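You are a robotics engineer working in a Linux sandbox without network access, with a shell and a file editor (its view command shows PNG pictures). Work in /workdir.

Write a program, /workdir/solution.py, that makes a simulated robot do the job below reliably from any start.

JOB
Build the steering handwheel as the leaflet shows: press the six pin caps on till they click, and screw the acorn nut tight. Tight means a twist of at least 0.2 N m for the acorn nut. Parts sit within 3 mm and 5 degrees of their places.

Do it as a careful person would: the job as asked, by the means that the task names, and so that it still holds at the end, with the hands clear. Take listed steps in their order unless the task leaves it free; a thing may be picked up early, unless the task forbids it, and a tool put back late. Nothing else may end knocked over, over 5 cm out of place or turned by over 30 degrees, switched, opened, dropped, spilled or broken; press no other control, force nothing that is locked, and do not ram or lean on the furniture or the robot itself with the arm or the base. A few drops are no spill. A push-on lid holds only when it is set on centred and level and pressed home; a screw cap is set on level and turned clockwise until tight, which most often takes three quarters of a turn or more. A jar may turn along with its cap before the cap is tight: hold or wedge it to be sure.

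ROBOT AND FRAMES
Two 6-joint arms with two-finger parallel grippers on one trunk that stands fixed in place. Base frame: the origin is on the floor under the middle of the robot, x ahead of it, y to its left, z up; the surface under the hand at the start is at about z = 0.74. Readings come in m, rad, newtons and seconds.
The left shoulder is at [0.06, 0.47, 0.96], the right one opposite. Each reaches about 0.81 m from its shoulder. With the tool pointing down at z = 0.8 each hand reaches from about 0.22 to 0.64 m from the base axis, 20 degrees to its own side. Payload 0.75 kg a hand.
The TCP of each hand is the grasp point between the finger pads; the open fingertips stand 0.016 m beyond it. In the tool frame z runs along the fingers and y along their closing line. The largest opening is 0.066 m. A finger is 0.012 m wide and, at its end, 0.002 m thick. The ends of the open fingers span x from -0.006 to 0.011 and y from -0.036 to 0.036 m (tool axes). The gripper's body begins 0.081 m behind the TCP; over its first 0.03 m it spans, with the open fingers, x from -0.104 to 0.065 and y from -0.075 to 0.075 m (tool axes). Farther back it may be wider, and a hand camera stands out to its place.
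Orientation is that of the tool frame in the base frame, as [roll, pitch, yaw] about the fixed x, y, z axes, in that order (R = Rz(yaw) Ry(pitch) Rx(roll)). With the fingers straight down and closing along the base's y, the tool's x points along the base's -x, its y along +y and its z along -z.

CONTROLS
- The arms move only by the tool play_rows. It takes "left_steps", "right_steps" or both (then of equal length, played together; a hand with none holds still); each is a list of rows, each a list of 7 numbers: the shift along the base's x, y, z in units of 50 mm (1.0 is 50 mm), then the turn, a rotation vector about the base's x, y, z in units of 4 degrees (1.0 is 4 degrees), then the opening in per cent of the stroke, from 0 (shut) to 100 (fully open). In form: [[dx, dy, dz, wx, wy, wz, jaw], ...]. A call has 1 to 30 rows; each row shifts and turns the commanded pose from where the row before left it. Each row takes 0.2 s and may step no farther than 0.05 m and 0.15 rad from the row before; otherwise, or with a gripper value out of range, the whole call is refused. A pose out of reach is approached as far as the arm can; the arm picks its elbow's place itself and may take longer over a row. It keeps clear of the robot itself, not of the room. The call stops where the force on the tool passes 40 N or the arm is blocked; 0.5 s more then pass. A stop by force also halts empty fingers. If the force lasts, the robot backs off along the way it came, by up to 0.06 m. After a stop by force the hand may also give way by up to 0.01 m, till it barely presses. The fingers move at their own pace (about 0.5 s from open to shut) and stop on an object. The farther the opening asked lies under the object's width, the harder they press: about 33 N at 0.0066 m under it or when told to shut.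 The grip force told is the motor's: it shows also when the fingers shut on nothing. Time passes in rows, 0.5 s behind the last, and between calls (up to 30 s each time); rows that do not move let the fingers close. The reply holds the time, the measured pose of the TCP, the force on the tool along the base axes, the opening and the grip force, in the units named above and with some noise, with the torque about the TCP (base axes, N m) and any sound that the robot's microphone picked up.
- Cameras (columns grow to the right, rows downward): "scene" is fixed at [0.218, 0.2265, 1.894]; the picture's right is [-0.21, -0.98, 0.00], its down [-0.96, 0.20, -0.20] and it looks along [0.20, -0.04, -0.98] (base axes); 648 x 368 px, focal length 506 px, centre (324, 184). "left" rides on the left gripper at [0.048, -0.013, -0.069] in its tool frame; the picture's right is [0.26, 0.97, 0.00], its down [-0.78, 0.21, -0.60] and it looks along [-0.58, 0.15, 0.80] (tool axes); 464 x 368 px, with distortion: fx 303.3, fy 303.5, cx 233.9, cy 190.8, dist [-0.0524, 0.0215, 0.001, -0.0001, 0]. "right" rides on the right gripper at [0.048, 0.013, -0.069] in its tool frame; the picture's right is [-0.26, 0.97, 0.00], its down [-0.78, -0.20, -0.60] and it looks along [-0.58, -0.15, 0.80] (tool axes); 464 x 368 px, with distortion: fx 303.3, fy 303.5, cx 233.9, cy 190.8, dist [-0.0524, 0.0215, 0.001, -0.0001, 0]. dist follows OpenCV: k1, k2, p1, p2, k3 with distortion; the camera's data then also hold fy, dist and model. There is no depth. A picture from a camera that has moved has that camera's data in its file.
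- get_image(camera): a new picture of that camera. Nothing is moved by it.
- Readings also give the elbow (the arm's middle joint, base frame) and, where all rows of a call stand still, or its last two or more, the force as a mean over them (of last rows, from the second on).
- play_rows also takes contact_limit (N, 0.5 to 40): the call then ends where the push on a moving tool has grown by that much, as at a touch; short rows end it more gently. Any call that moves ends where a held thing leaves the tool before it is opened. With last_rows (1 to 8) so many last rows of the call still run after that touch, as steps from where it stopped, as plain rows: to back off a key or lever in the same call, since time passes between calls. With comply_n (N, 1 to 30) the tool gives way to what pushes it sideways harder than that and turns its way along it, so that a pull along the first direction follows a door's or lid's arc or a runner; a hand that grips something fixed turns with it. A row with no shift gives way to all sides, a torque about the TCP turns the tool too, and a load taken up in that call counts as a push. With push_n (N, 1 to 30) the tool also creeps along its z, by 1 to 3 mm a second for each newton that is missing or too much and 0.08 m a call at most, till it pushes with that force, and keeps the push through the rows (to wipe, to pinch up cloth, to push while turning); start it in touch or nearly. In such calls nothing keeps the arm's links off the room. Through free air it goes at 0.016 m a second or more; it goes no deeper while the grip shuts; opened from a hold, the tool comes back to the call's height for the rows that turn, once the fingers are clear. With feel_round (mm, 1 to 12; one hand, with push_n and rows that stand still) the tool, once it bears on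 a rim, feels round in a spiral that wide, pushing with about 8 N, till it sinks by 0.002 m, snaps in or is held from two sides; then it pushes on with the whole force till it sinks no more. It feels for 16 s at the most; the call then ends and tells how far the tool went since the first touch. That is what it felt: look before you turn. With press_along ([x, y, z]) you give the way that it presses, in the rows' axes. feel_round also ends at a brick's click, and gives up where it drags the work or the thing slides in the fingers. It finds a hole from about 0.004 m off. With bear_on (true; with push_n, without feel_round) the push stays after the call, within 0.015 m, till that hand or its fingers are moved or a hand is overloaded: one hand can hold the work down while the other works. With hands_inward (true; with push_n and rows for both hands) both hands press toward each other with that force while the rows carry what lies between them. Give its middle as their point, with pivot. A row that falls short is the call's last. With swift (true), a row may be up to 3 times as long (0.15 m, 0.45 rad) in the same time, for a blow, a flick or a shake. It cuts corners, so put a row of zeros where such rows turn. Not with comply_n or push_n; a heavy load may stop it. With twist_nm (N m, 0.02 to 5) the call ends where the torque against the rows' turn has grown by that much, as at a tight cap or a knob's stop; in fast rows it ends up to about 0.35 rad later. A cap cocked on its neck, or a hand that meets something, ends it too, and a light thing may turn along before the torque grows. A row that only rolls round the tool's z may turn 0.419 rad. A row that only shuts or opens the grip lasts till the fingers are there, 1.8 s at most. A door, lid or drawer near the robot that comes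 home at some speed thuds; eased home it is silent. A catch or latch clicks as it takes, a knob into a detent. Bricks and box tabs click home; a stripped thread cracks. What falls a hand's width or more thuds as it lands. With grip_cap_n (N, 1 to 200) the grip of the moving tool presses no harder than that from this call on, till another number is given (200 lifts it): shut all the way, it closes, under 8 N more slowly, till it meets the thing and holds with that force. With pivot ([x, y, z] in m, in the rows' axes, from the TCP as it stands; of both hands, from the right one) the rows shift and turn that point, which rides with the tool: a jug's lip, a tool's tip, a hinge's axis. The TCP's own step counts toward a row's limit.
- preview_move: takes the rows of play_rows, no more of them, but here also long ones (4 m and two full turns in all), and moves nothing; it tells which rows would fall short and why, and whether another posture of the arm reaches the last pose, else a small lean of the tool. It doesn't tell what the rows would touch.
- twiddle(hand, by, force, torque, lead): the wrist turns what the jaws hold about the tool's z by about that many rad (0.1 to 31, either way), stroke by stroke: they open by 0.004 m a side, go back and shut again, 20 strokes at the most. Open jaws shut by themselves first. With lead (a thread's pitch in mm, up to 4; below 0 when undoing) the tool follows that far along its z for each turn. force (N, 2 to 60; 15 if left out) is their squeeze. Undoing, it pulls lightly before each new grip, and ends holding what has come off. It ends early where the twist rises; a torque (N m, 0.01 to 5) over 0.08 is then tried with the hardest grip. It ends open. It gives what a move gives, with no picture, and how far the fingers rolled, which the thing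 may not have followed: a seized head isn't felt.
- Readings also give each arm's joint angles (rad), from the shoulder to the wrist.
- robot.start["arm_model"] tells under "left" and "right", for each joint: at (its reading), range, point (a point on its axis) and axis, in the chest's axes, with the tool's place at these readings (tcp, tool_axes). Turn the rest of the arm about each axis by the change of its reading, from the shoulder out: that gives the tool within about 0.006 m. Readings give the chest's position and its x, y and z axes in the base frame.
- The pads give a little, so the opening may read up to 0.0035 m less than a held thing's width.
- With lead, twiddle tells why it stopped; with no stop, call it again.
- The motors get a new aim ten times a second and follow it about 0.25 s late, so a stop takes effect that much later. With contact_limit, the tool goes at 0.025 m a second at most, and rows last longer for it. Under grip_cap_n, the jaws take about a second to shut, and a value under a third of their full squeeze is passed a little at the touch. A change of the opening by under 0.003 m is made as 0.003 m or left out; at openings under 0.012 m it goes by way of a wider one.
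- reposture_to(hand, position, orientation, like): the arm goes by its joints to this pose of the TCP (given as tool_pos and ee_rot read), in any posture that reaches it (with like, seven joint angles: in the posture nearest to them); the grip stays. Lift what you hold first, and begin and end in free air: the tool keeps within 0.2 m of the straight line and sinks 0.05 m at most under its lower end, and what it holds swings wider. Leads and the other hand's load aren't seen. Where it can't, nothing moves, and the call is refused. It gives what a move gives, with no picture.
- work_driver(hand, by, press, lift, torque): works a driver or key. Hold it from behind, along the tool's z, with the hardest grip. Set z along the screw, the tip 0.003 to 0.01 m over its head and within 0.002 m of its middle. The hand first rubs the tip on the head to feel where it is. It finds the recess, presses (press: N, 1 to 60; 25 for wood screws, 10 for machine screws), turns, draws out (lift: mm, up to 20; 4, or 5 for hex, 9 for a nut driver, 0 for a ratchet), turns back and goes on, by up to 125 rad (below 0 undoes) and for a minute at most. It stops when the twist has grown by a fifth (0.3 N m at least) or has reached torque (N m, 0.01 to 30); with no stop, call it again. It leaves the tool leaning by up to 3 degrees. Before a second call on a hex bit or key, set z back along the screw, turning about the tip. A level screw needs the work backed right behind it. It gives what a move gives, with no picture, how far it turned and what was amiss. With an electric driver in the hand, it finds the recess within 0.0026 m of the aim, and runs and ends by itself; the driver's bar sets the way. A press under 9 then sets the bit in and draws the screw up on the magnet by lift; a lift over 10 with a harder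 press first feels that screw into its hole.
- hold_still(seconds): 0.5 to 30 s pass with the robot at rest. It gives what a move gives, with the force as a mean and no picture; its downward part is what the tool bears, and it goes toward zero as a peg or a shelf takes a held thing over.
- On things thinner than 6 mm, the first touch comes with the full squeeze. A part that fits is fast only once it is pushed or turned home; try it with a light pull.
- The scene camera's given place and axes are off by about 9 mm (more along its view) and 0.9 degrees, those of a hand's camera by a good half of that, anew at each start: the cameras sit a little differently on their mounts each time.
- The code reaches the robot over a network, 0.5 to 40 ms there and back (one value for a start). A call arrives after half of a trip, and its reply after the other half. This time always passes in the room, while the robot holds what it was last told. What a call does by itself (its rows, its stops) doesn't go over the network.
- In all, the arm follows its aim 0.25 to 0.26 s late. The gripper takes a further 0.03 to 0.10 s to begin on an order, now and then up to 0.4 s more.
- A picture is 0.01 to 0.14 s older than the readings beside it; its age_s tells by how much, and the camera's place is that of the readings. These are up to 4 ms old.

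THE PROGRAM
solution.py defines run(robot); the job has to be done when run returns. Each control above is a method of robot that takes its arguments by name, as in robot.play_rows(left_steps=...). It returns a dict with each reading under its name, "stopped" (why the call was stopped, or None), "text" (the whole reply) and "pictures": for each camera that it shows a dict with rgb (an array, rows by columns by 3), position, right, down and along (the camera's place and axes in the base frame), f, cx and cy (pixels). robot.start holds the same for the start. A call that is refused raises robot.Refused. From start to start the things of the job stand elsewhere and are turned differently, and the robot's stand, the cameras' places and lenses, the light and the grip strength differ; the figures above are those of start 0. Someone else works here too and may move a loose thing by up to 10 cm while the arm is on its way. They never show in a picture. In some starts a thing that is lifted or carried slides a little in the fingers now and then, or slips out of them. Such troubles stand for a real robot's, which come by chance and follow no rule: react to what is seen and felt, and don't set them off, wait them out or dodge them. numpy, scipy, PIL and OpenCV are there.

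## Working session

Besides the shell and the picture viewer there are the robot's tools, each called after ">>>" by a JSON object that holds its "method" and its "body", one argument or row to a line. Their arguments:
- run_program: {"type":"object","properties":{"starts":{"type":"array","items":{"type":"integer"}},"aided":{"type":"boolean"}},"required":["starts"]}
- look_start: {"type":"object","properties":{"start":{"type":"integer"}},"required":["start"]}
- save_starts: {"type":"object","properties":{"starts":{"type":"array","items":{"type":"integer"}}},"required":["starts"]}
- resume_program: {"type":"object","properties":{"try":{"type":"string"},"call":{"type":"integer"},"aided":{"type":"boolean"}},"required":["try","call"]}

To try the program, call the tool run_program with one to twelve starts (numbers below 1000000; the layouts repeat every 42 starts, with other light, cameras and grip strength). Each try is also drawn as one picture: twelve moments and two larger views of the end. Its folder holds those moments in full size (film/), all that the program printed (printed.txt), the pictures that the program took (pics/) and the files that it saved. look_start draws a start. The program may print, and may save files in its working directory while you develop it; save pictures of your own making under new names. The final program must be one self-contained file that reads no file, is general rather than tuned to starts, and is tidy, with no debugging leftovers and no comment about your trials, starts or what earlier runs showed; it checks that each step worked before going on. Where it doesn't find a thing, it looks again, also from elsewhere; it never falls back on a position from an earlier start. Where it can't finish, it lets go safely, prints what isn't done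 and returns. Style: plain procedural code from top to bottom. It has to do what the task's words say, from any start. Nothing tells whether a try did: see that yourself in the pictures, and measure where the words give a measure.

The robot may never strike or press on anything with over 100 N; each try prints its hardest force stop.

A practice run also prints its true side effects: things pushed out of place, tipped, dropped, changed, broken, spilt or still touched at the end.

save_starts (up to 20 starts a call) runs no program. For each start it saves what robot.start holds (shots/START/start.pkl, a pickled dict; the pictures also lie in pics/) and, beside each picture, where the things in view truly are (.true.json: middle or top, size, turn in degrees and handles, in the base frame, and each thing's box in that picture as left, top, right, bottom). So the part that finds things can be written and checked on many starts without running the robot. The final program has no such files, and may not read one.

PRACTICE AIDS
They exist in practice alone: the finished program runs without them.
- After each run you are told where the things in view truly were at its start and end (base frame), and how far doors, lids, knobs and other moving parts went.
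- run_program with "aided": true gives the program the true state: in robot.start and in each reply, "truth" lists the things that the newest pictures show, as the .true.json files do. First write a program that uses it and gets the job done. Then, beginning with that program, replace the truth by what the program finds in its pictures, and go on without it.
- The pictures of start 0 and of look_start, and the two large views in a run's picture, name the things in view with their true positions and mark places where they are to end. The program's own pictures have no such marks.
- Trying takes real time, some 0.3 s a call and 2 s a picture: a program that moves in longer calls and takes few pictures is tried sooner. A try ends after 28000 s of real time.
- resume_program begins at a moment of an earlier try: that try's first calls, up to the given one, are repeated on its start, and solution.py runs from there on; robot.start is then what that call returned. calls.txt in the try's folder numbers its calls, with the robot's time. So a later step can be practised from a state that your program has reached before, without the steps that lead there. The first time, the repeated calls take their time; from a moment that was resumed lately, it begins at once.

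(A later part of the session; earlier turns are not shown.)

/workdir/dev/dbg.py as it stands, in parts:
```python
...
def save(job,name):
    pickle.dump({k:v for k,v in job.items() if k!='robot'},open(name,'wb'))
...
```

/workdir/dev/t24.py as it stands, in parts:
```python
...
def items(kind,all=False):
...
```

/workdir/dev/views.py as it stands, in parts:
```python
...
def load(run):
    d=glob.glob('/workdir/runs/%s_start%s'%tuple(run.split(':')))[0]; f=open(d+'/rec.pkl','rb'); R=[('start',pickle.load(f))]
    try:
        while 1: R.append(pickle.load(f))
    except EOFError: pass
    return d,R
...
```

View /tmp/all_104_1.png

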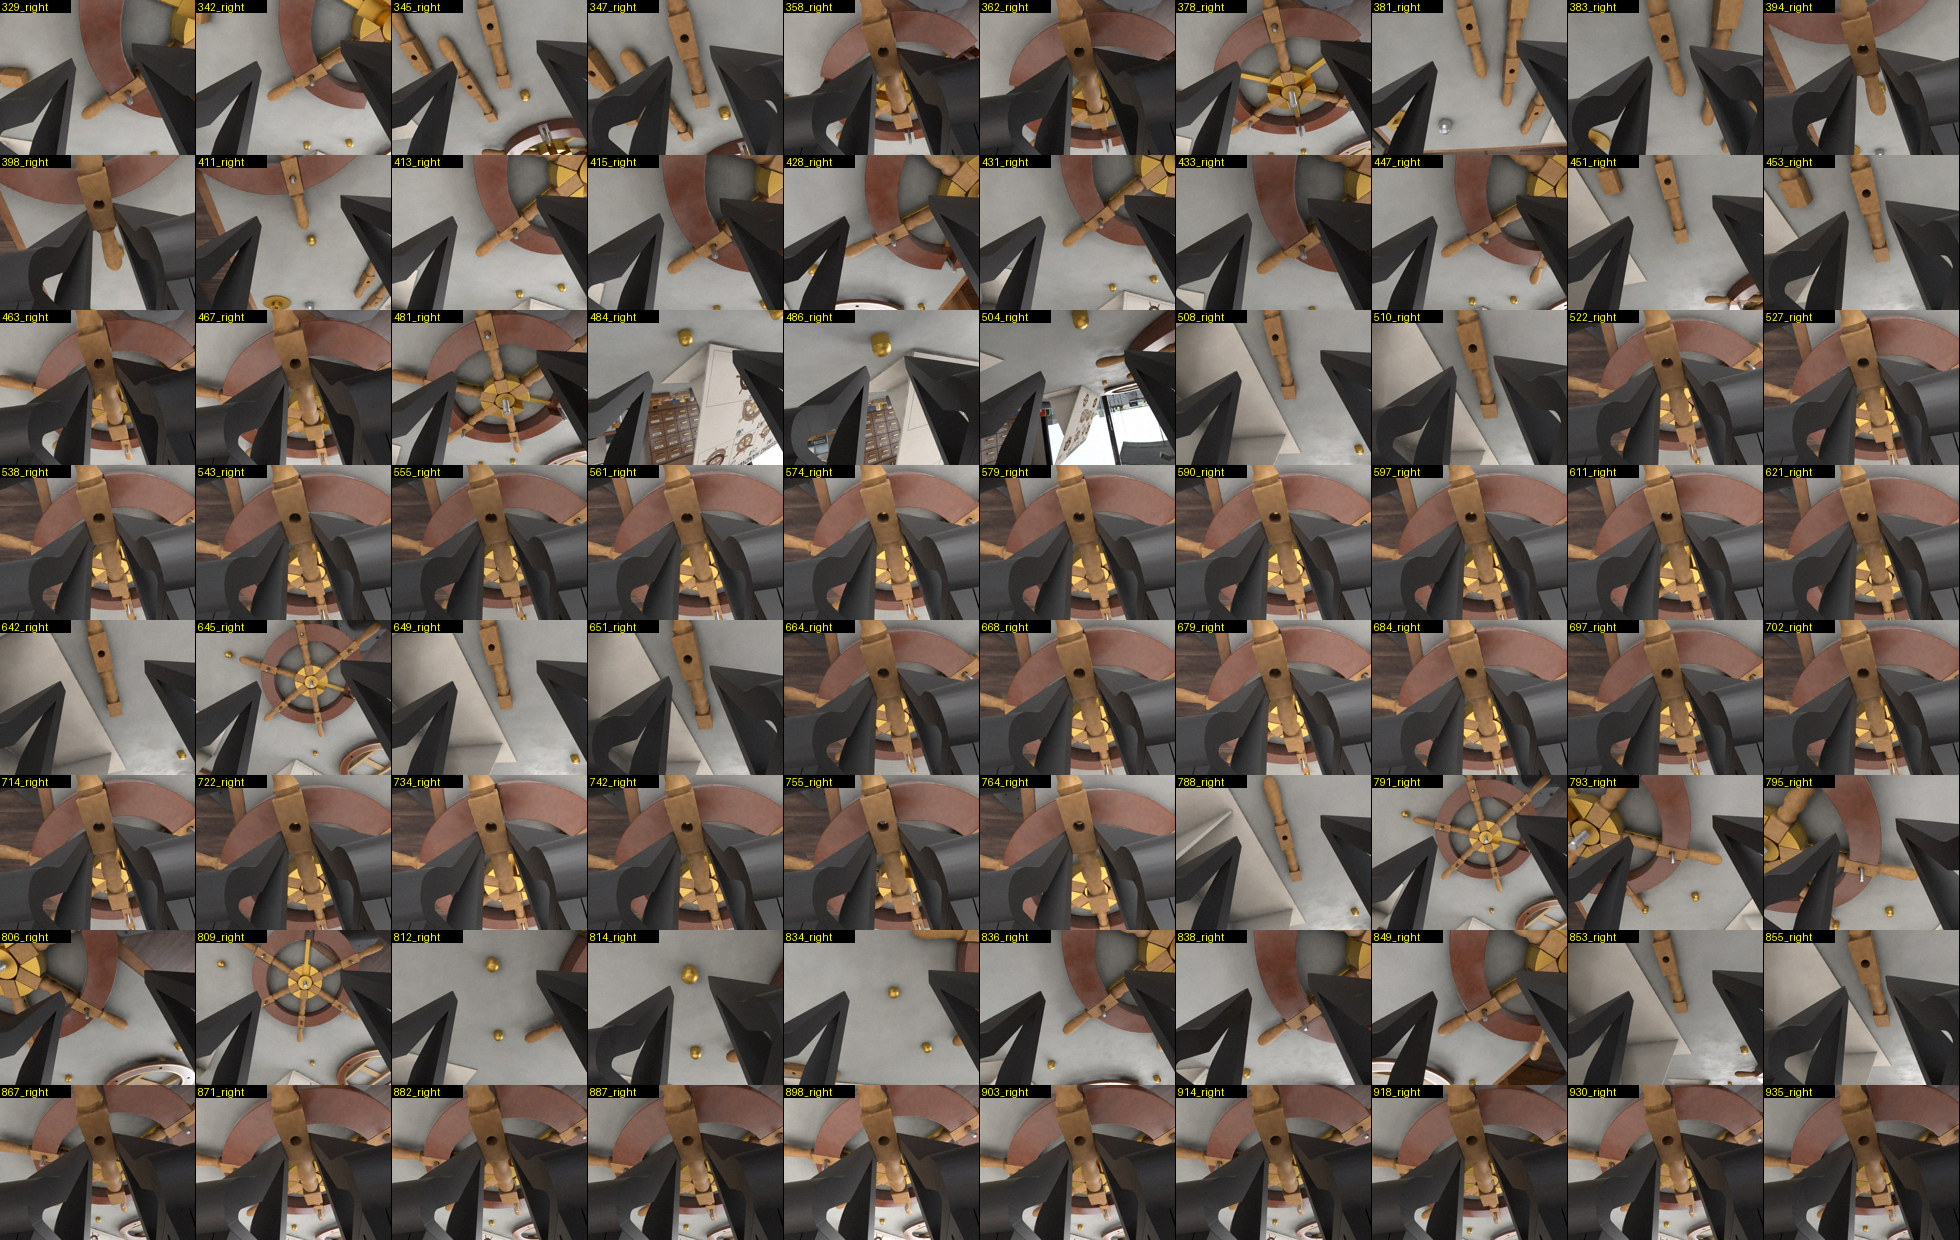

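View /tmp/all_104_2.png

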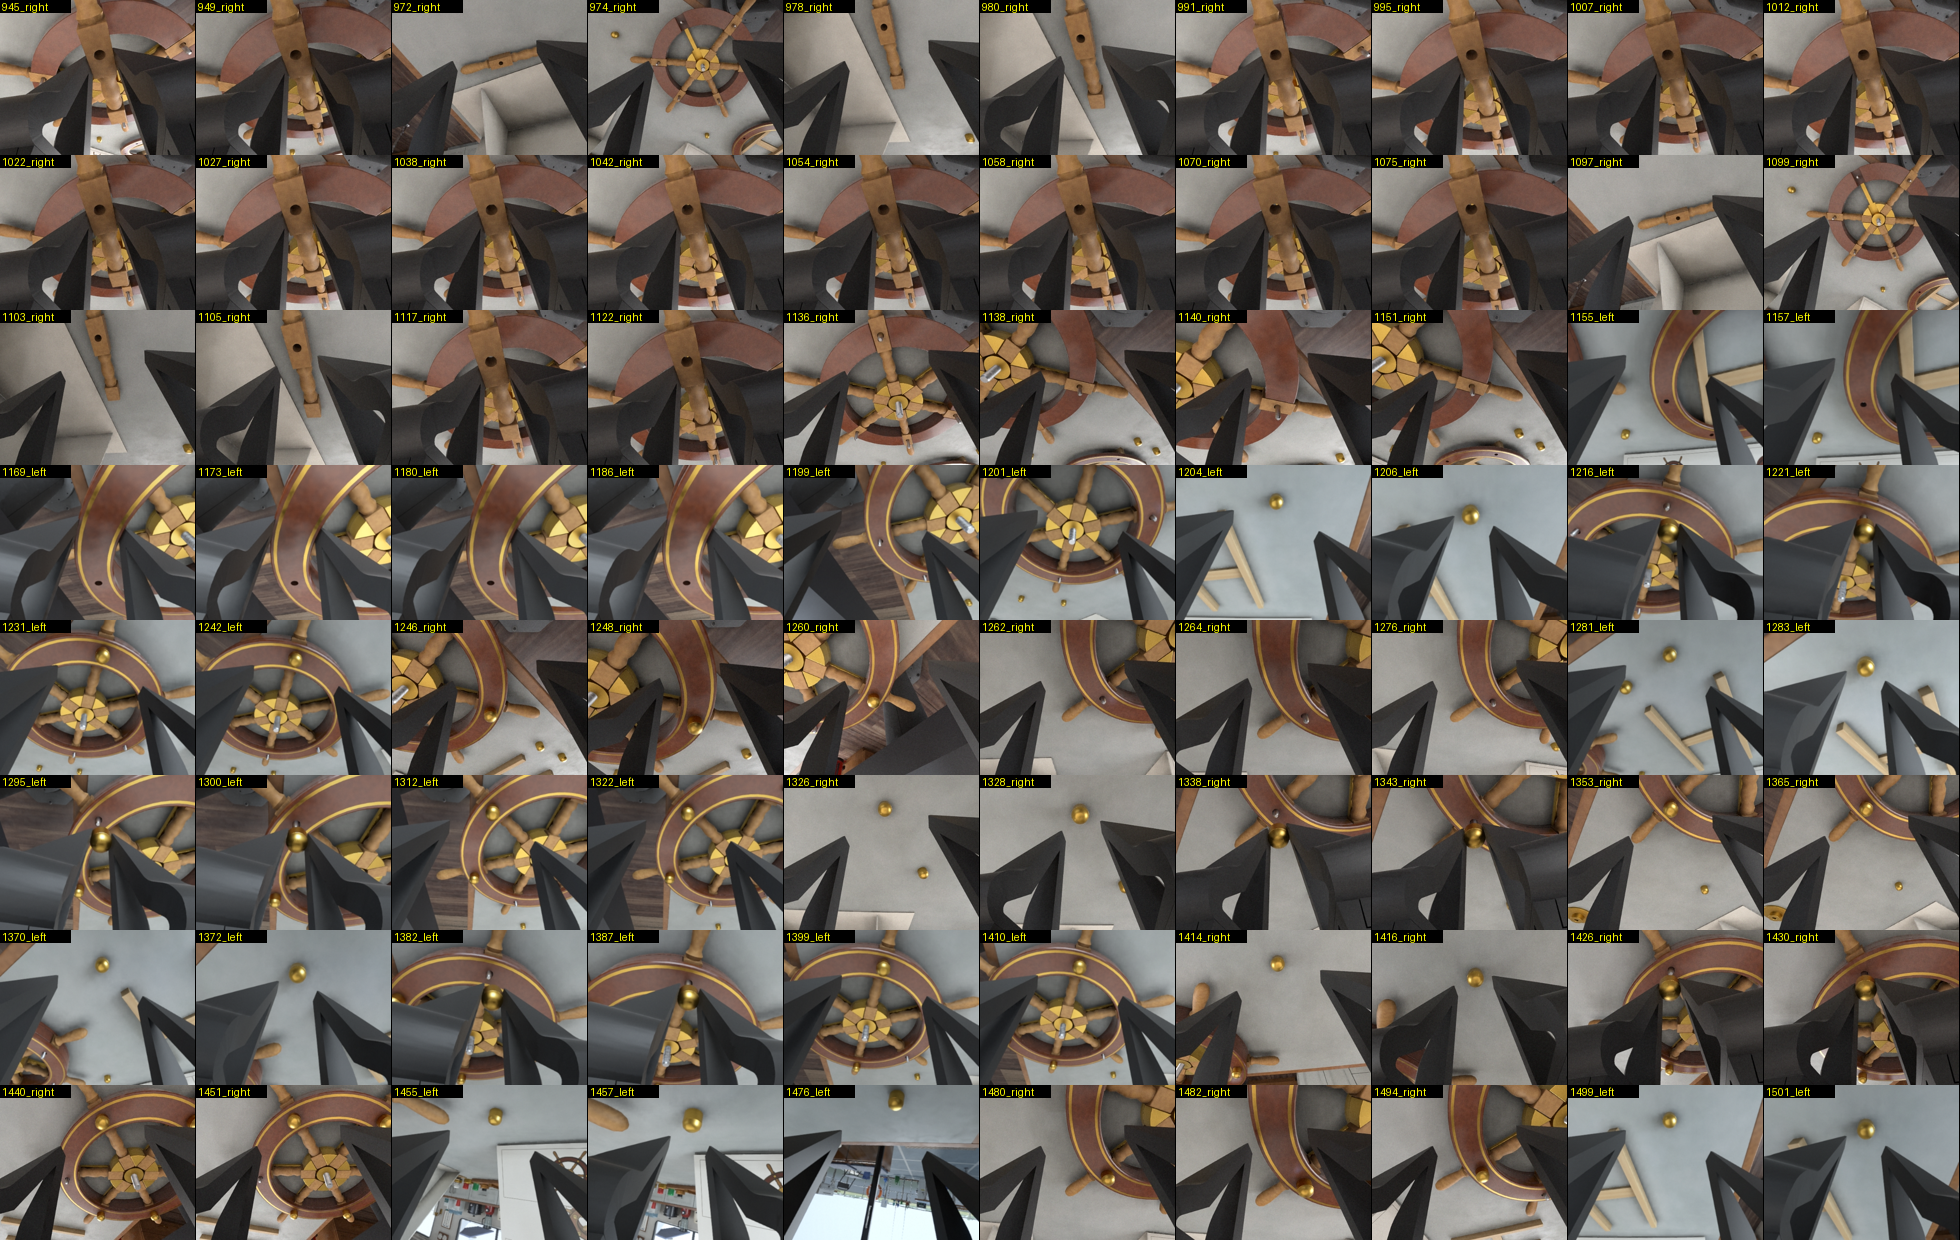

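```bash
cd /workdir && grep -n "^def " solution.py | sed -n 1,200p | awk -F'def ' '{printf "%s%s | ", $1, $2}' | cut -c1-7000; echo; python3 - <<'E'
import glob,json,os,numpy as np
for s in range(96,108):
    out=[]
    for f in sorted(glob.glob(f'runs/043_start{s}/pics/*.json'),key=lambda f:int(os.path.basename(f).split('_')[0])):
        if 'true' in f or 'scene' in f: continue
        d=json.load(open(f))
        a=d.get('along')
        if a is None: continue
        if a[2]>-0.55: out.append(os.path.basename(f)[:-5])
    print(s,out)
E
```

```text
49:pose(axes, position): | 55:inverse(matrix): | 59:rotation(vector): | 63:rotation_vector(matrix): | 69:nearest_rotation(columns): | 74:twist(vector): | 79:untwist(matrix): | 83:level(x=0.0, y=0.0, z=0.0, yaw=0.0): | 87:yaw_of(matrix): | 91:wrapped(angle, period=2 * np.pi): | 95:heading(angle): | 99:bearing(vector): | 103:placed(matrix, points): | 107:gap(goal, start): | 112:displaced(matrix, step): | 116:raised(matrix, height): | 120:pointing(tip, yaw, lean=0.0): | 131:new_arm(start, hand): | 150:forward(arm, angles): | 162:joint_angles(arm, goal, seed=None): | 182:wrist_of(tool): | 186:stretch(arm, tool): | 190:reaches(arm, tool): | 198:tool_pose(arm): | 203:take_readings(job, reply): | 215:note_droop(arm): | 220:forget_command(arm): | 225:play(job, hand, commands, pause=0, **options): | 245:move(job, hand, *goals, step=0.03, free=True, lifted=None): | 271:push(job, hand, goal, *forces): | 280:descend(job, hand, goal, stride=0.003, force=5.0): | 302:set_jaw(job, hand, opening, **options): | 308:tip_of(tool): | 312:lean_of(tool): | 316:facing(tool): | 320:drawn_in(tool): | 327:passing_height(job, hand, tool): | 337:travel(job, hand, goal, height=0.075): | 362:park(job, hand): | 369:other(hand): | 377:line(start, end, count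): | 383:arc(radius, z, count, span=(0, 2 * np.pi), x=0.0, shade=0): | 389:placed_edges(matrix, edges): | 393:sixfold(edges): | 397:block(ends, count): | 405:turned(profile, eye, count, at=np.eye(4)): | 424:dome(radius, base, top): | 428:rounded(profile, eye, count): | 440:inside_turned(profile, z, radius): | 444:folded(points): | 451:frame_sector(): | 487:post(radius, foot, top, eye, at): | 492:outline(kind, eye): | 514:inside(kind, points): | 547:body_pose(thing): | 555:within(things, points, shaped=True): | 565:footprint(thing): | 574:distance_to(discs, points): | 579:apart(discs, others): | 592:both_fingers(points, width): | 604:camera_pose(picture): | 608:project(view, points): | 614:look(job, hand): | 629:beyond(corners, depth): | 635:located(job, view): | 650:sample(image, pixels, mode=cv2.INTER_LINEAR): | 656:in_sight(view, points, things): | 667:visible_edges(view, group, others=()): | 676:edge_pixels(view, seen, edges): | 683:find_edges(view, pixels, normals, shades, reach): | 701:refine(view, seen, edges, spread, step, ranges): | 725:outcome(expected, edges, step=np.zeros(6), information=np.zeros((6, 6)), misses=np.inf): | 732:edge_directions(view, blur): | 743:likely_steps(view, seen, edges, spread, count): | 762:fit_edges(view, expected, edges, spread): | 773:fit(view, group, spread, others=()): | 789:grid(low, high, cell): | 793:patch(view): | 800:tints(view): | 815:from_above(view, cells, height): | 824:band(inner, outer): | 831:mean_over(plane, shown, stencil, least=0.5): | 838:peaks(score, cells, least, spacing): | 847:rim_score(planes, shown): | 855:spot_frame(view): | 883:intrusion(job, points): | 890:gripper_points(tool, opening): | 894:near_deck(points, margin=0.0): | 898:allowed(job, hand, tool): | 905:awkwardness(job, hand, tool, opening, things):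 | 921:whim(job, count=None): | 926:distance_from(job, hand, points): | 930:nearer_hand(job, point): | 934:viewpoint(target, distance, yaw, lean=0.0, roll=0.0): | 940:look_at(job, hand, spot, distance, side=0): | 964:whitener(information, noise): | 970:note_sighting(job, view, found, target): | 978:sighting_error(job, sighting): | 997:calibrate(job): | 1017:sight_fingers(job, view): | 1028:sight_frame(job, view, place): | 1046:varied_viewpoints(job, hand, count): | 1063:study_frame(job, hand, place, count): | 1076:look_from_afar(job, hand, spot, place): | 1090:calibrate_arms(job, count): | 1111:plan_of(kind): | 1125:terrain(job): | 1136:settled(heights, kind, spots): | 1150:colour_of(job, view, kind): | 1163:colour_match(view, colour, kind, poses): | 1171:perches(job, view, kind): | 1208:without(things, *left_out): | 1212:loose(job, kind=None): | 1216:wheel_parts(job): | 1224:everything(job): | 1228:neighbours(job, group): | 1234:flattened(matrix, height): | 1238:merit_of(found): | 1242:shows_hole(view, spoke): | 1248:fit_lying(job, view, thing, shift, turn): | 1259:stands_out(job, view, thing): | 1274:recognise(job, view, thing, shift): | 1283:postures(thing): | 1292:track(job, view, thing, shift, turn): | 1300:fit_wheel(job, view, shift, turn): | 1306:track_wheel(job, view, shift, turn): | 1319:find_wheel(job): | 1337:held_pose(arm): | 1341:track_held(job, view, hand, shift, turn): | 1361:bar(turn, along, across): | 1368:ring_guesses(view, cells): | 1373:spoke_guesses(view, cells): | 1385:blob_guesses(view, cells, kind): | 1400:overlaps(thing, things): | 1407:before_leaflets(job, point): | 1414:spot_parts(job, view, kind): | 1432:confirm(job, thing, lenience=0.0): | 1459:missing(job): | 1463:scan(job, spots, lenience=0.0): | 1480:lookouts(job, offset): | 1488:search(job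, near): | 1498:measure_room(job, views): | 1520:survey(job): | 1539:grips(kind, steepest=48): | 1561:righting_grips(kind): | 1582:best_transfer(job, hand, thing, goals, steepest=48): | 1606:close_on(job, hand, thing, approach): | 1630:let_go(job, hand, wider=PLAY): | 1639:pick(job, way): | 1658:holding(job, hand): | 1662:carry(job, hand, goal): | 1669:put_down(job, hand, goal): | 1696:discs_of(things): | 1700:fitters(job, kind): | 1705:fitting_reach(job, kind, points): | 1709:choose_stations(job): | 1730:wheel_room(job, count=1): | 1738:blocking(job, thing): | 1742:remote(job, thing): | 1752:free_spots(job, hand, thing): | 1783:relocate(job, thing): | 1792:best_stroke(job, change): | 1811:drag_wheel(job, hand, change): | 1827:shift_wheel(job, yaw, leeway): | 1848:make_room(job): | 1879:seat_of(kind, slot): | 1883:open_slots(job, kind, slots): | 1888:present(job, hand, kind, slots): | 1906:plan_fitting(job, hand, thing, slots): | 1917:thread_on(job, hand, seat): | 1945:clicked(job): | 1950:press_home(job, cap): | 1979:tighten(job, hand): | 1990:screw_down(job, nut): | 2018:seat_error(job, view, thing): | 2030:on_seat(job, hand, thing): | 2045:fasten(job, thing): | 2056:fit_part(job, kind, slots): | 2097:new_job(robot): | 2106:prepare(job): | 2121:build(job): | 2138:run(robot): | 

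96 ['013_right', '018_right', '021_right', '036_left', '041_left', '046_left', '202_right', '206_right', '212_left', '215_left', '217_left', '222_right', '224_right', '242_right', '578_left', '580_left', '592_left', '596_left', '610_left']
97 ['017_right', '038_left', '040_left', '045_left', '285_right', '287_right', '1067_left', '1069_left', '1088_left']
98 ['016_right', '018_right', '036_left', '039_left', '041_left', '043_left', '046_left', '229_right', '231_right', '233_right', '239_left', '243_left', '510_left']
99 ['017_right', '038_left', '040_left', '045_left', '258_right', '260_right', '268_left']
100 ['015_right', '018_right', '020_right', '038_left', '040_left', '043_left', '045_left', '094_right', '312_right', '324_left']
101 ['013_right', '016_right', '018_right', '036_left', '039_left', '044_left', '046_left', '276_right', '278_right']
102 ['013_right', '018_right', '021_right', '036_left', '039_left', '041_left', '043_left', '046_left', '241_right', '247_right', '252_left', '255_left', '593_right', '595_right', '614_right']
103 ['017_right', '020_right', '043_left', '048_left', '233_right', '247_left']
104 ['017_right', '019_right', '022_right', '039_left', '043_left', '046_left', '048_left', '238_right', '244_right', '250_left', '252_left', '484_right', '486_right', '504_right', '1455_left', '1457_left', '1476_left']
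105 ['013_right', '018_right', '020_right', '036_left', '038_left', '040_left', '043_left', '045_left', '301_right', '304_right', '318_left']
106 ['013_right', '015_right', '018_right', '020_right', '039_left', '041_left', '044_left', '287_right', '289_right', '338_right', '341_right', '346_left']
107 ['017_right', '020_right', '022_right', '038_left', '040_left', '042_left', '045_left', '252_right', '262_left']
```

```bash
cd /workdir && sed -n 1555,1582p solution.py; sed -n 1917,1945p solution.py; sed -n 2056,2151p solution.py; python3 - <<'E'
from PIL import Image, ImageDraw
rows={96:['578_left','580_left','592_left','596_left','610_left'],97:['285_right','287_right','1067_left','1069_left','1088_left'],102:['593_right','595_right','614_right'],104:['484_right','486_right','504_right','1455_left','1457_left','1476_left']}
W,H=320,254
im=Image.new('RGB',(W*6,H*4))
for r,(s,fs) in enumerate(rows.items()):
    for c,f in enumerate(fs):
        p=Image.open(f'runs/043_start{s}/pics/{f}.png').convert('RGB'); p.thumbnail((W,H))
        d=ImageDraw.Draw(p); d.rectangle((0,0,100,12),fill=(0,0,0)); d.text((2,1),f'{s} {f}',fill=(255,255,0))
        im.paste(p,(c*W,r*H))
im.save('/tmp/tilt.png')
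E
```

```text
            grip = pointing(np.r_[spot + slant * heading(yaw), GRIP_HEIGHT[kind] + abs(slant)], yaw, lean * DEG)
            approach = grip @ PADS @ twist([0, 0, 0, roll * DEG, 0, 0]) @ inverse(PADS)
            ways.append((0.012 * abs(lean) + 0.03 * abs(roll), approach, grip))
    return ways


def righting_grips(kind):
    """The ways to take a fallen part: a cost, the tool's pose there, and its pose when the part is set down.

    The best ways tip the part toward upright; the others only take it to where there is room for that.
    """
    if kind == "spoke":
        def rolled(yaw, roll):
            return twist([-0.033, 0, SPOKE_SIDE / 2, roll * DEG, 0, 0]) @ pointing([0, 0, -0.0035], yaw)
        return [(0.5, rolled(yaw, -20 * side), raised(rolled(yaw, 38 * side), 0.003))
                for yaw in (0, np.pi) for side in (-1, 1)]

    def leaning(point, yaw, lean):
        tool = pointing(np.zeros(3), yaw, lean * DEG)
        return level(*point - (tool @ PADS)[:3, 3]) @ tool
    middle = np.array([0, 0, BOUNDS[kind][2] / 2])
    tipping = [(0.5, leaning(middle, yaw, first), leaning(middle + [0, 0, 0.001], yaw, second))
               for yaw, first, second in ((np.pi, 40, -28), (np.pi, 45, -18), (0, -30, 38), (0, -20, 44))]
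    return tipping + [(2.0 + abs(np.sin(2 * yaw)) / 2 + 0.01 * lean, *[leaning(middle, yaw, lean)] * 2)
                      for yaw in np.arange(12) * 30 * DEG for lean in (0, 15, 30, 42)]


def best_transfer(job, hand, thing, goals, steepest=48):
def thread_on(job, hand, seat):
    """Lowers the held part onto its pin, and a little aside where it catches. Returns whether it is on."""
    arm, kind = job[hand], job[hand]["held"]["kind"]
    _, floor, top, lowest, leeway = SEATS[kind]
    entry = top - floor

    def over(height):
        return raised(job["frame"]["pose"] @ seat, height) @ inverse(arm["hold"]) @ aside

    if not carry(job, hand, raised(job["frame"]["pose"] @ seat, entry + 0.028)):
        return False
    for nudge in (0, 0, 1, -1, 2, -2):
        aside = level(yaw=0.6 * DEG * nudge) if kind == "spoke" else level(0.0007 * nudge + GLARE * (kind == "cap"))
        for shift, clearance in ((0.003, 0.012), (0.001, 0.002)):
            view = look(job, hand)
            if not (track_held(job, view, hand, shift / 2, 8 * shift) and track_wheel(job, view, shift, 8 * shift)):
                return False
            if clearance > 0.005:
                move(job, hand, over(entry + 0.02), step=0.005)
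            descend(job, hand, over(entry + clearance))
        if descend(job, hand, over(entry - 0.004), 0.002, 4.0) < 0.0022:
            descend(job, hand, over(lowest), 0.003, 5.0 if kind in SMALL else 12.0)
        if gap(tool_pose(arm), over(lowest))[2] < leeway:
            return True
        move(job, hand, raised(tool_pose(arm), gap(over(entry + 0.028), tool_pose(arm))[2]), step=0.01)
    return False


def clicked(job):
def fit_part(job, kind, slots):
    """Tries to set a part on one of these seats. Returns whether it did."""
    if not make_room(job):
        return False
    pairs = [(distance_from(job, hand, thing["pose"][:3, 3]), hand, thing)
             for hand in fitters(job, kind) for thing in loose(job, kind) if not thing["fallen"]]
    if not pairs:
        return False
    _, hand, thing = min(pairs, key=lambda pair: pair[0] + 0.04 * whim(job) + (not CLOSE < pair[0] < HANDY + 0.01))
    if not present(job, hand, kind, slots):
        return False
    way = plan_fitting(job, hand, thing, slots)
    if way["cost"] == np.inf and kind != "ring" and job["setbacks"] % 3 == 1:
        relocate(job, thing)
    if way["cost"] == np.inf or not pick(job, way):
        return False
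    job["heard"] = ""
    if not thread_on(job, hand, way["seat"]):
        if holding(job, hand):
            put_down(job, hand, thing["origin"])
        else:
            let_go(job, hand)
        find_wheel(job)
        return False
    thing.update(seat=raised(way["seat"], THREAD * (kind == "nut")), slot=way["slot"], fast=kind not in SMALL)
    job["things"].append(thing)
    if kind == "nut":
        job[hand]["held"] = None
        return True
    let_go(job, hand, 0.01)
    if kind == "cap" and not clicked(job):
        return True
    thing["fast"] = True
    return on_seat(job, hand, thing)


# ---------------------------------------------------------------- the job

STEPS = (("spoke", (0, 2, 4)), ("spoke", (1, 3, 5)), ("ring", (0,)), ("cap", range(6)), ("plate", (0,)), ("nut", (0,)))


def new_job(robot):
    job = {"robot": robot, "frame": {"kind": "frame"}, "things": [], "last seen": None, "heard": "",
           "setbacks": 0, "misses": 0, "chance": np.random.default_rng(0),
           "sightings": [], "places": [], "back": np.full(len(ACROSS), BACK),
           **{hand: new_arm(robot.start, hand) for hand in HANDS}}
    take_readings(job, robot.start)
    return job


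def prepare(job):
    """Finds everything and sets the frame where it can be worked on. Returns what went wrong, or None."""
    if not calibrate_arms(job, 5):
        return "the wheel frame was not found"
    if not survey(job):
        return "not found: " + ", ".join(missing(job))
    choose_stations(job)
    for _ in range(4):
        if make_room(job) and shift_wheel(job, yaw_of(job["frame"]["pose"]), 0.012) and calibrate_arms(job, 3):
            return None
        job["setbacks"] += 1
        find_wheel(job)
    return "the frame could not be set in a free place"


def build(job):
    """Takes the leaflet's steps in their order. Returns what went wrong, or None."""
    job["setbacks"] = 0
    for kind, slots in STEPS:
        if kind != "spoke":
            del job["stations"][:-1]
        for tries in itertools.count():
            slack, wanted = [thing for thing in wheel_parts(job)[1:] if not thing["fast"]], open_slots(job, kind, slots)
            if not slack and not wanted:
                break
            if job["setbacks"] > 8 or tries > 30:
                return f"a {kind} could not be {'made fast' if slack else 'fitted'}, and the later steps are not done"
            done = fasten(job, slack[0]) if slack else fit_part(job, kind, wanted)
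            job["setbacks"], job["misses"] = (0, 0) if done else (job["setbacks"] + 1, job["misses"])
    return None


def run(robot):
    job = new_job(robot)
    try:
        trouble = prepare(job) or build(job)
    except robot.Refused as refusal:
        trouble = f"the robot refused a move ({refusal})"
    for hand in HANDS:
        forget_command(job[hand])
        if job[hand]["held"]:
            put_down(job, hand, job[hand]["held"]["origin"])
        elif job[hand]["jaw"] == 0:
            let_go(job, hand)
        park(job, hand)
    print("The handwheel is built." if trouble is None else "The handwheel is not finished: " + trouble)
```

View /tmp/tilt.png

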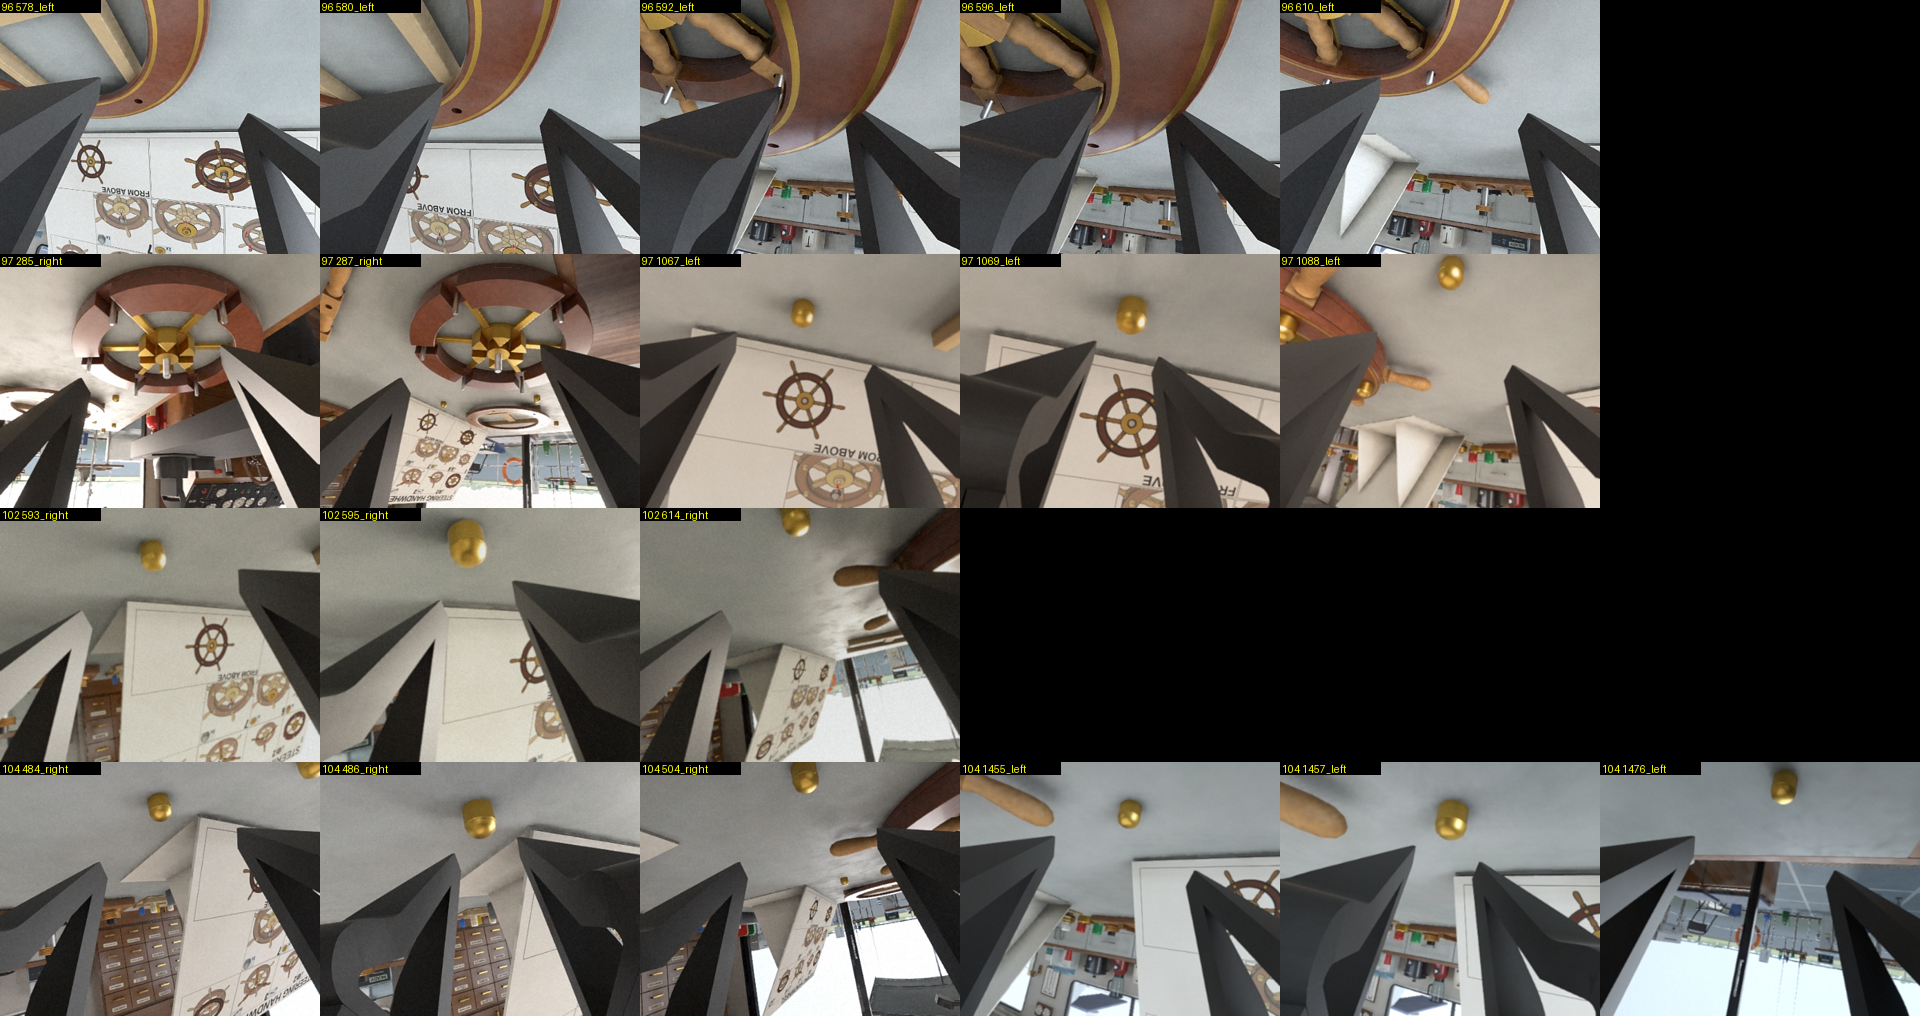

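```bash
cd /workdir && cmp solution.py dev/old/solution_043.py && echo "solution.py is the tested file"; ls runs | cut -c1-3 | sort | uniq -c | tr '\n' ';'; echo; for d in runs/038_* runs/039_*; do echo "$d: $(grep -h 'The handwheel' $d/printed.txt | tail -1 | cut -c1-160)"; done; for r in $(ls runs | cut -c1-3 | sort -u); do d=$(ls -d runs/${r}_* | head -1); n=$(ls -d runs/${r}_* | wc -l); if [ $n = 1 ]; then echo "$d aided_marks=$(grep -ci 'aided' $d/calls.txt 2>/dev/null) true=$(ls $d/pics 2>/dev/null | grep -c true) calls=$(wc -l < $d/calls.txt 2>/dev/null) :: $(tail -1 $d/printed.txt 2>/dev/null | cut -c1-100)"; fi; done
```

```text
solution.py is the tested file
      1 004;      4 005;      1 006;      1 007;      1 008;      1 009;      1 010;      1 011;      1 012;      8 013;      1 014;      1 015;      1 016;      1 017;      1 018;      1 019;      1 020;      1 021;      1 022;      1 023;      4 024;      1 025;      1 026;      1 027;      1 028;      6 029;      1 030;      1 031;      8 032;      1 033;      4 034;      1 035;      1 036;      1 037;      2 038;      8 039;     12 040;     12 041;     12 042;     12 043;
runs/038_start59: The handwheel is built.
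runs/038_start60: The handwheel is built.
runs/039_start61: The handwheel is built.
runs/039_start62: The handwheel is not finished: not found: nut
runs/039_start63: The handwheel is built.
runs/039_start64: The handwheel is not finished: the frame could not be set in a free place
runs/039_start65: The handwheel is not finished: a nut could not be made fast, and the later steps are not done
runs/039_start66: The handwheel is built.
runs/039_start67: The handwheel is built.
runs/039_start68: The handwheel is built.
runs/004_start0 aided_marks=0 true=0 calls=76 :: left t 67.9 cmd [0.42 0.3  0.85] err [-3.8  2.1 -0.1] [-0.09  0.57  0.09] [-0.3, 0.3, -0.8] None []
runs/006_start1 aided_marks=0 true=0 calls=303 :: 
runs/007_start1 aided_marks=0 true=0 calls=122 :: 
runs/008_start0 aided_marks=0 true=0 calls=106 :: open err [-1.18 -5.1  -7.11 -1.07  0.78 -0.27] F [0.9, 1.7, -1.33] w 0.0505  
runs/009_start1 aided_marks=0 true=0 calls=144 :: open err [ 1.94  0.65  0.33  0.07 -0.5   0.06] F [2.24, 1.56, -2.25] w 0.0503  
runs/010_start1 aided_marks=0 true=0 calls=267 :: 
runs/011_start1 aided_marks=0 true=0 calls=120 ::  seated 0.8076923076923077 [-0.03 -1.41 -0.02 -0.83 -1.1   0.02]
runs/012_start1 aided_marks=0 true=0 calls=195 :: 0.0323
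runs/014_start16 aided_marks=0 true=0 calls=72 :: True True 
runs/015_start1 aided_marks=0 true=0 calls=500 :: mark spokes 500 t=616
runs/016_start1 aided_marks=0 true=0 calls=559 :: ring left present True pick True 0.032 thread False h 52.3
runs/017_start1 aided_marks=0 true=0 calls=615 ::   z 0.07 tool dz 69.1 0.032 [([0.494, 0.241, 0.826], 0, [0.822, 0.831])] [0.5, -0.2, -3.6] [0.07, 0.
runs/018_start1 aided_marks=0 true=0 calls=639 ::   z 0.03 tool dz 24.0 0.0 [([0.497, 0.231, 0.758], 0)] stopped in row 4 (left hand): the held thing 
runs/019_start1 aided_marks=0 true=0 calls=860 :: 315 [0.5, -0.4, -2.0]
runs/020_start1 aided_marks=0 true=0 calls=813 :: ['stopped', 'text', 'time', 'left_tool_pos', 'left_ee_rot', 'left_ft_force', 'left_mean force', 'lef
runs/021_start1 aided_marks=0 true=0 calls=830 :: 1.5 [-7.8  3.8  8.1 -0.5  1.1 27.8] 0.0 [0.02, 0.03, 0.01] fingers rolled: 0.0 / strokes: 0 / stoppe
runs/022_start1 aided_marks=0 true=0 calls=1008 :: 1.5 True fingers rolled: 0.995 / strokes: 2 [(0.767, 133.0), (0.795, 179.0)]
runs/023_start1 aided_marks=0 true=0 calls=914 :: 32 0.52 [ 0.7  2.7  2.1 -0.1  0.6 28.3] [3.39, 2.65, 4.9] 0.0275  [147.0, -168.0]
runs/025_start1 aided_marks=0 true=0 calls=1167 :: True True True True False True True True
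runs/026_start1 aided_marks=0 true=0 calls=841 :: IndexError: list index out of range
runs/027_start1 aided_marks=0 true=0 calls=811 ::    tilt true-est [ -1   3 -16] yaw -0 tilt 21
runs/028_start1 aided_marks=0 true=0 calls=1051 :: mark 1051
runs/030_start47 aided_marks=0 true=0 calls=131 :: limit step mean [ 0.02  0.09 -3.99] sd [0.24 0.42 1.15] cum sd [0.2  0.42 1.24]
runs/031_start47 aided_marks=0 true=0 calls=460 :: int10 lateral [0.  0.3 0.4 0.5 0.5 0.5 0.8 0.9 0.9] z -0.4 1.2 calls 9.0
runs/033_start58 aided_marks=0 true=0 calls=99 :: 180 15 [(0.742, (np.float64(0.2), "row 3 (row 3: the arm would meet the robot's body")), (0.77, (np.
runs/035_start57 aided_marks=0 true=0 calls=566 :: S!S!S!S!
runs/036_start57 aided_marks=0 true=0 calls=2830 :: R!R!rC!C!c+c+c+c+C!C!C!C!C!c+C!C!c+P!P!pN!N!
runs/037_start54 aided_marks=0 true=0 calls=1024 :: C!C!C!C!
```

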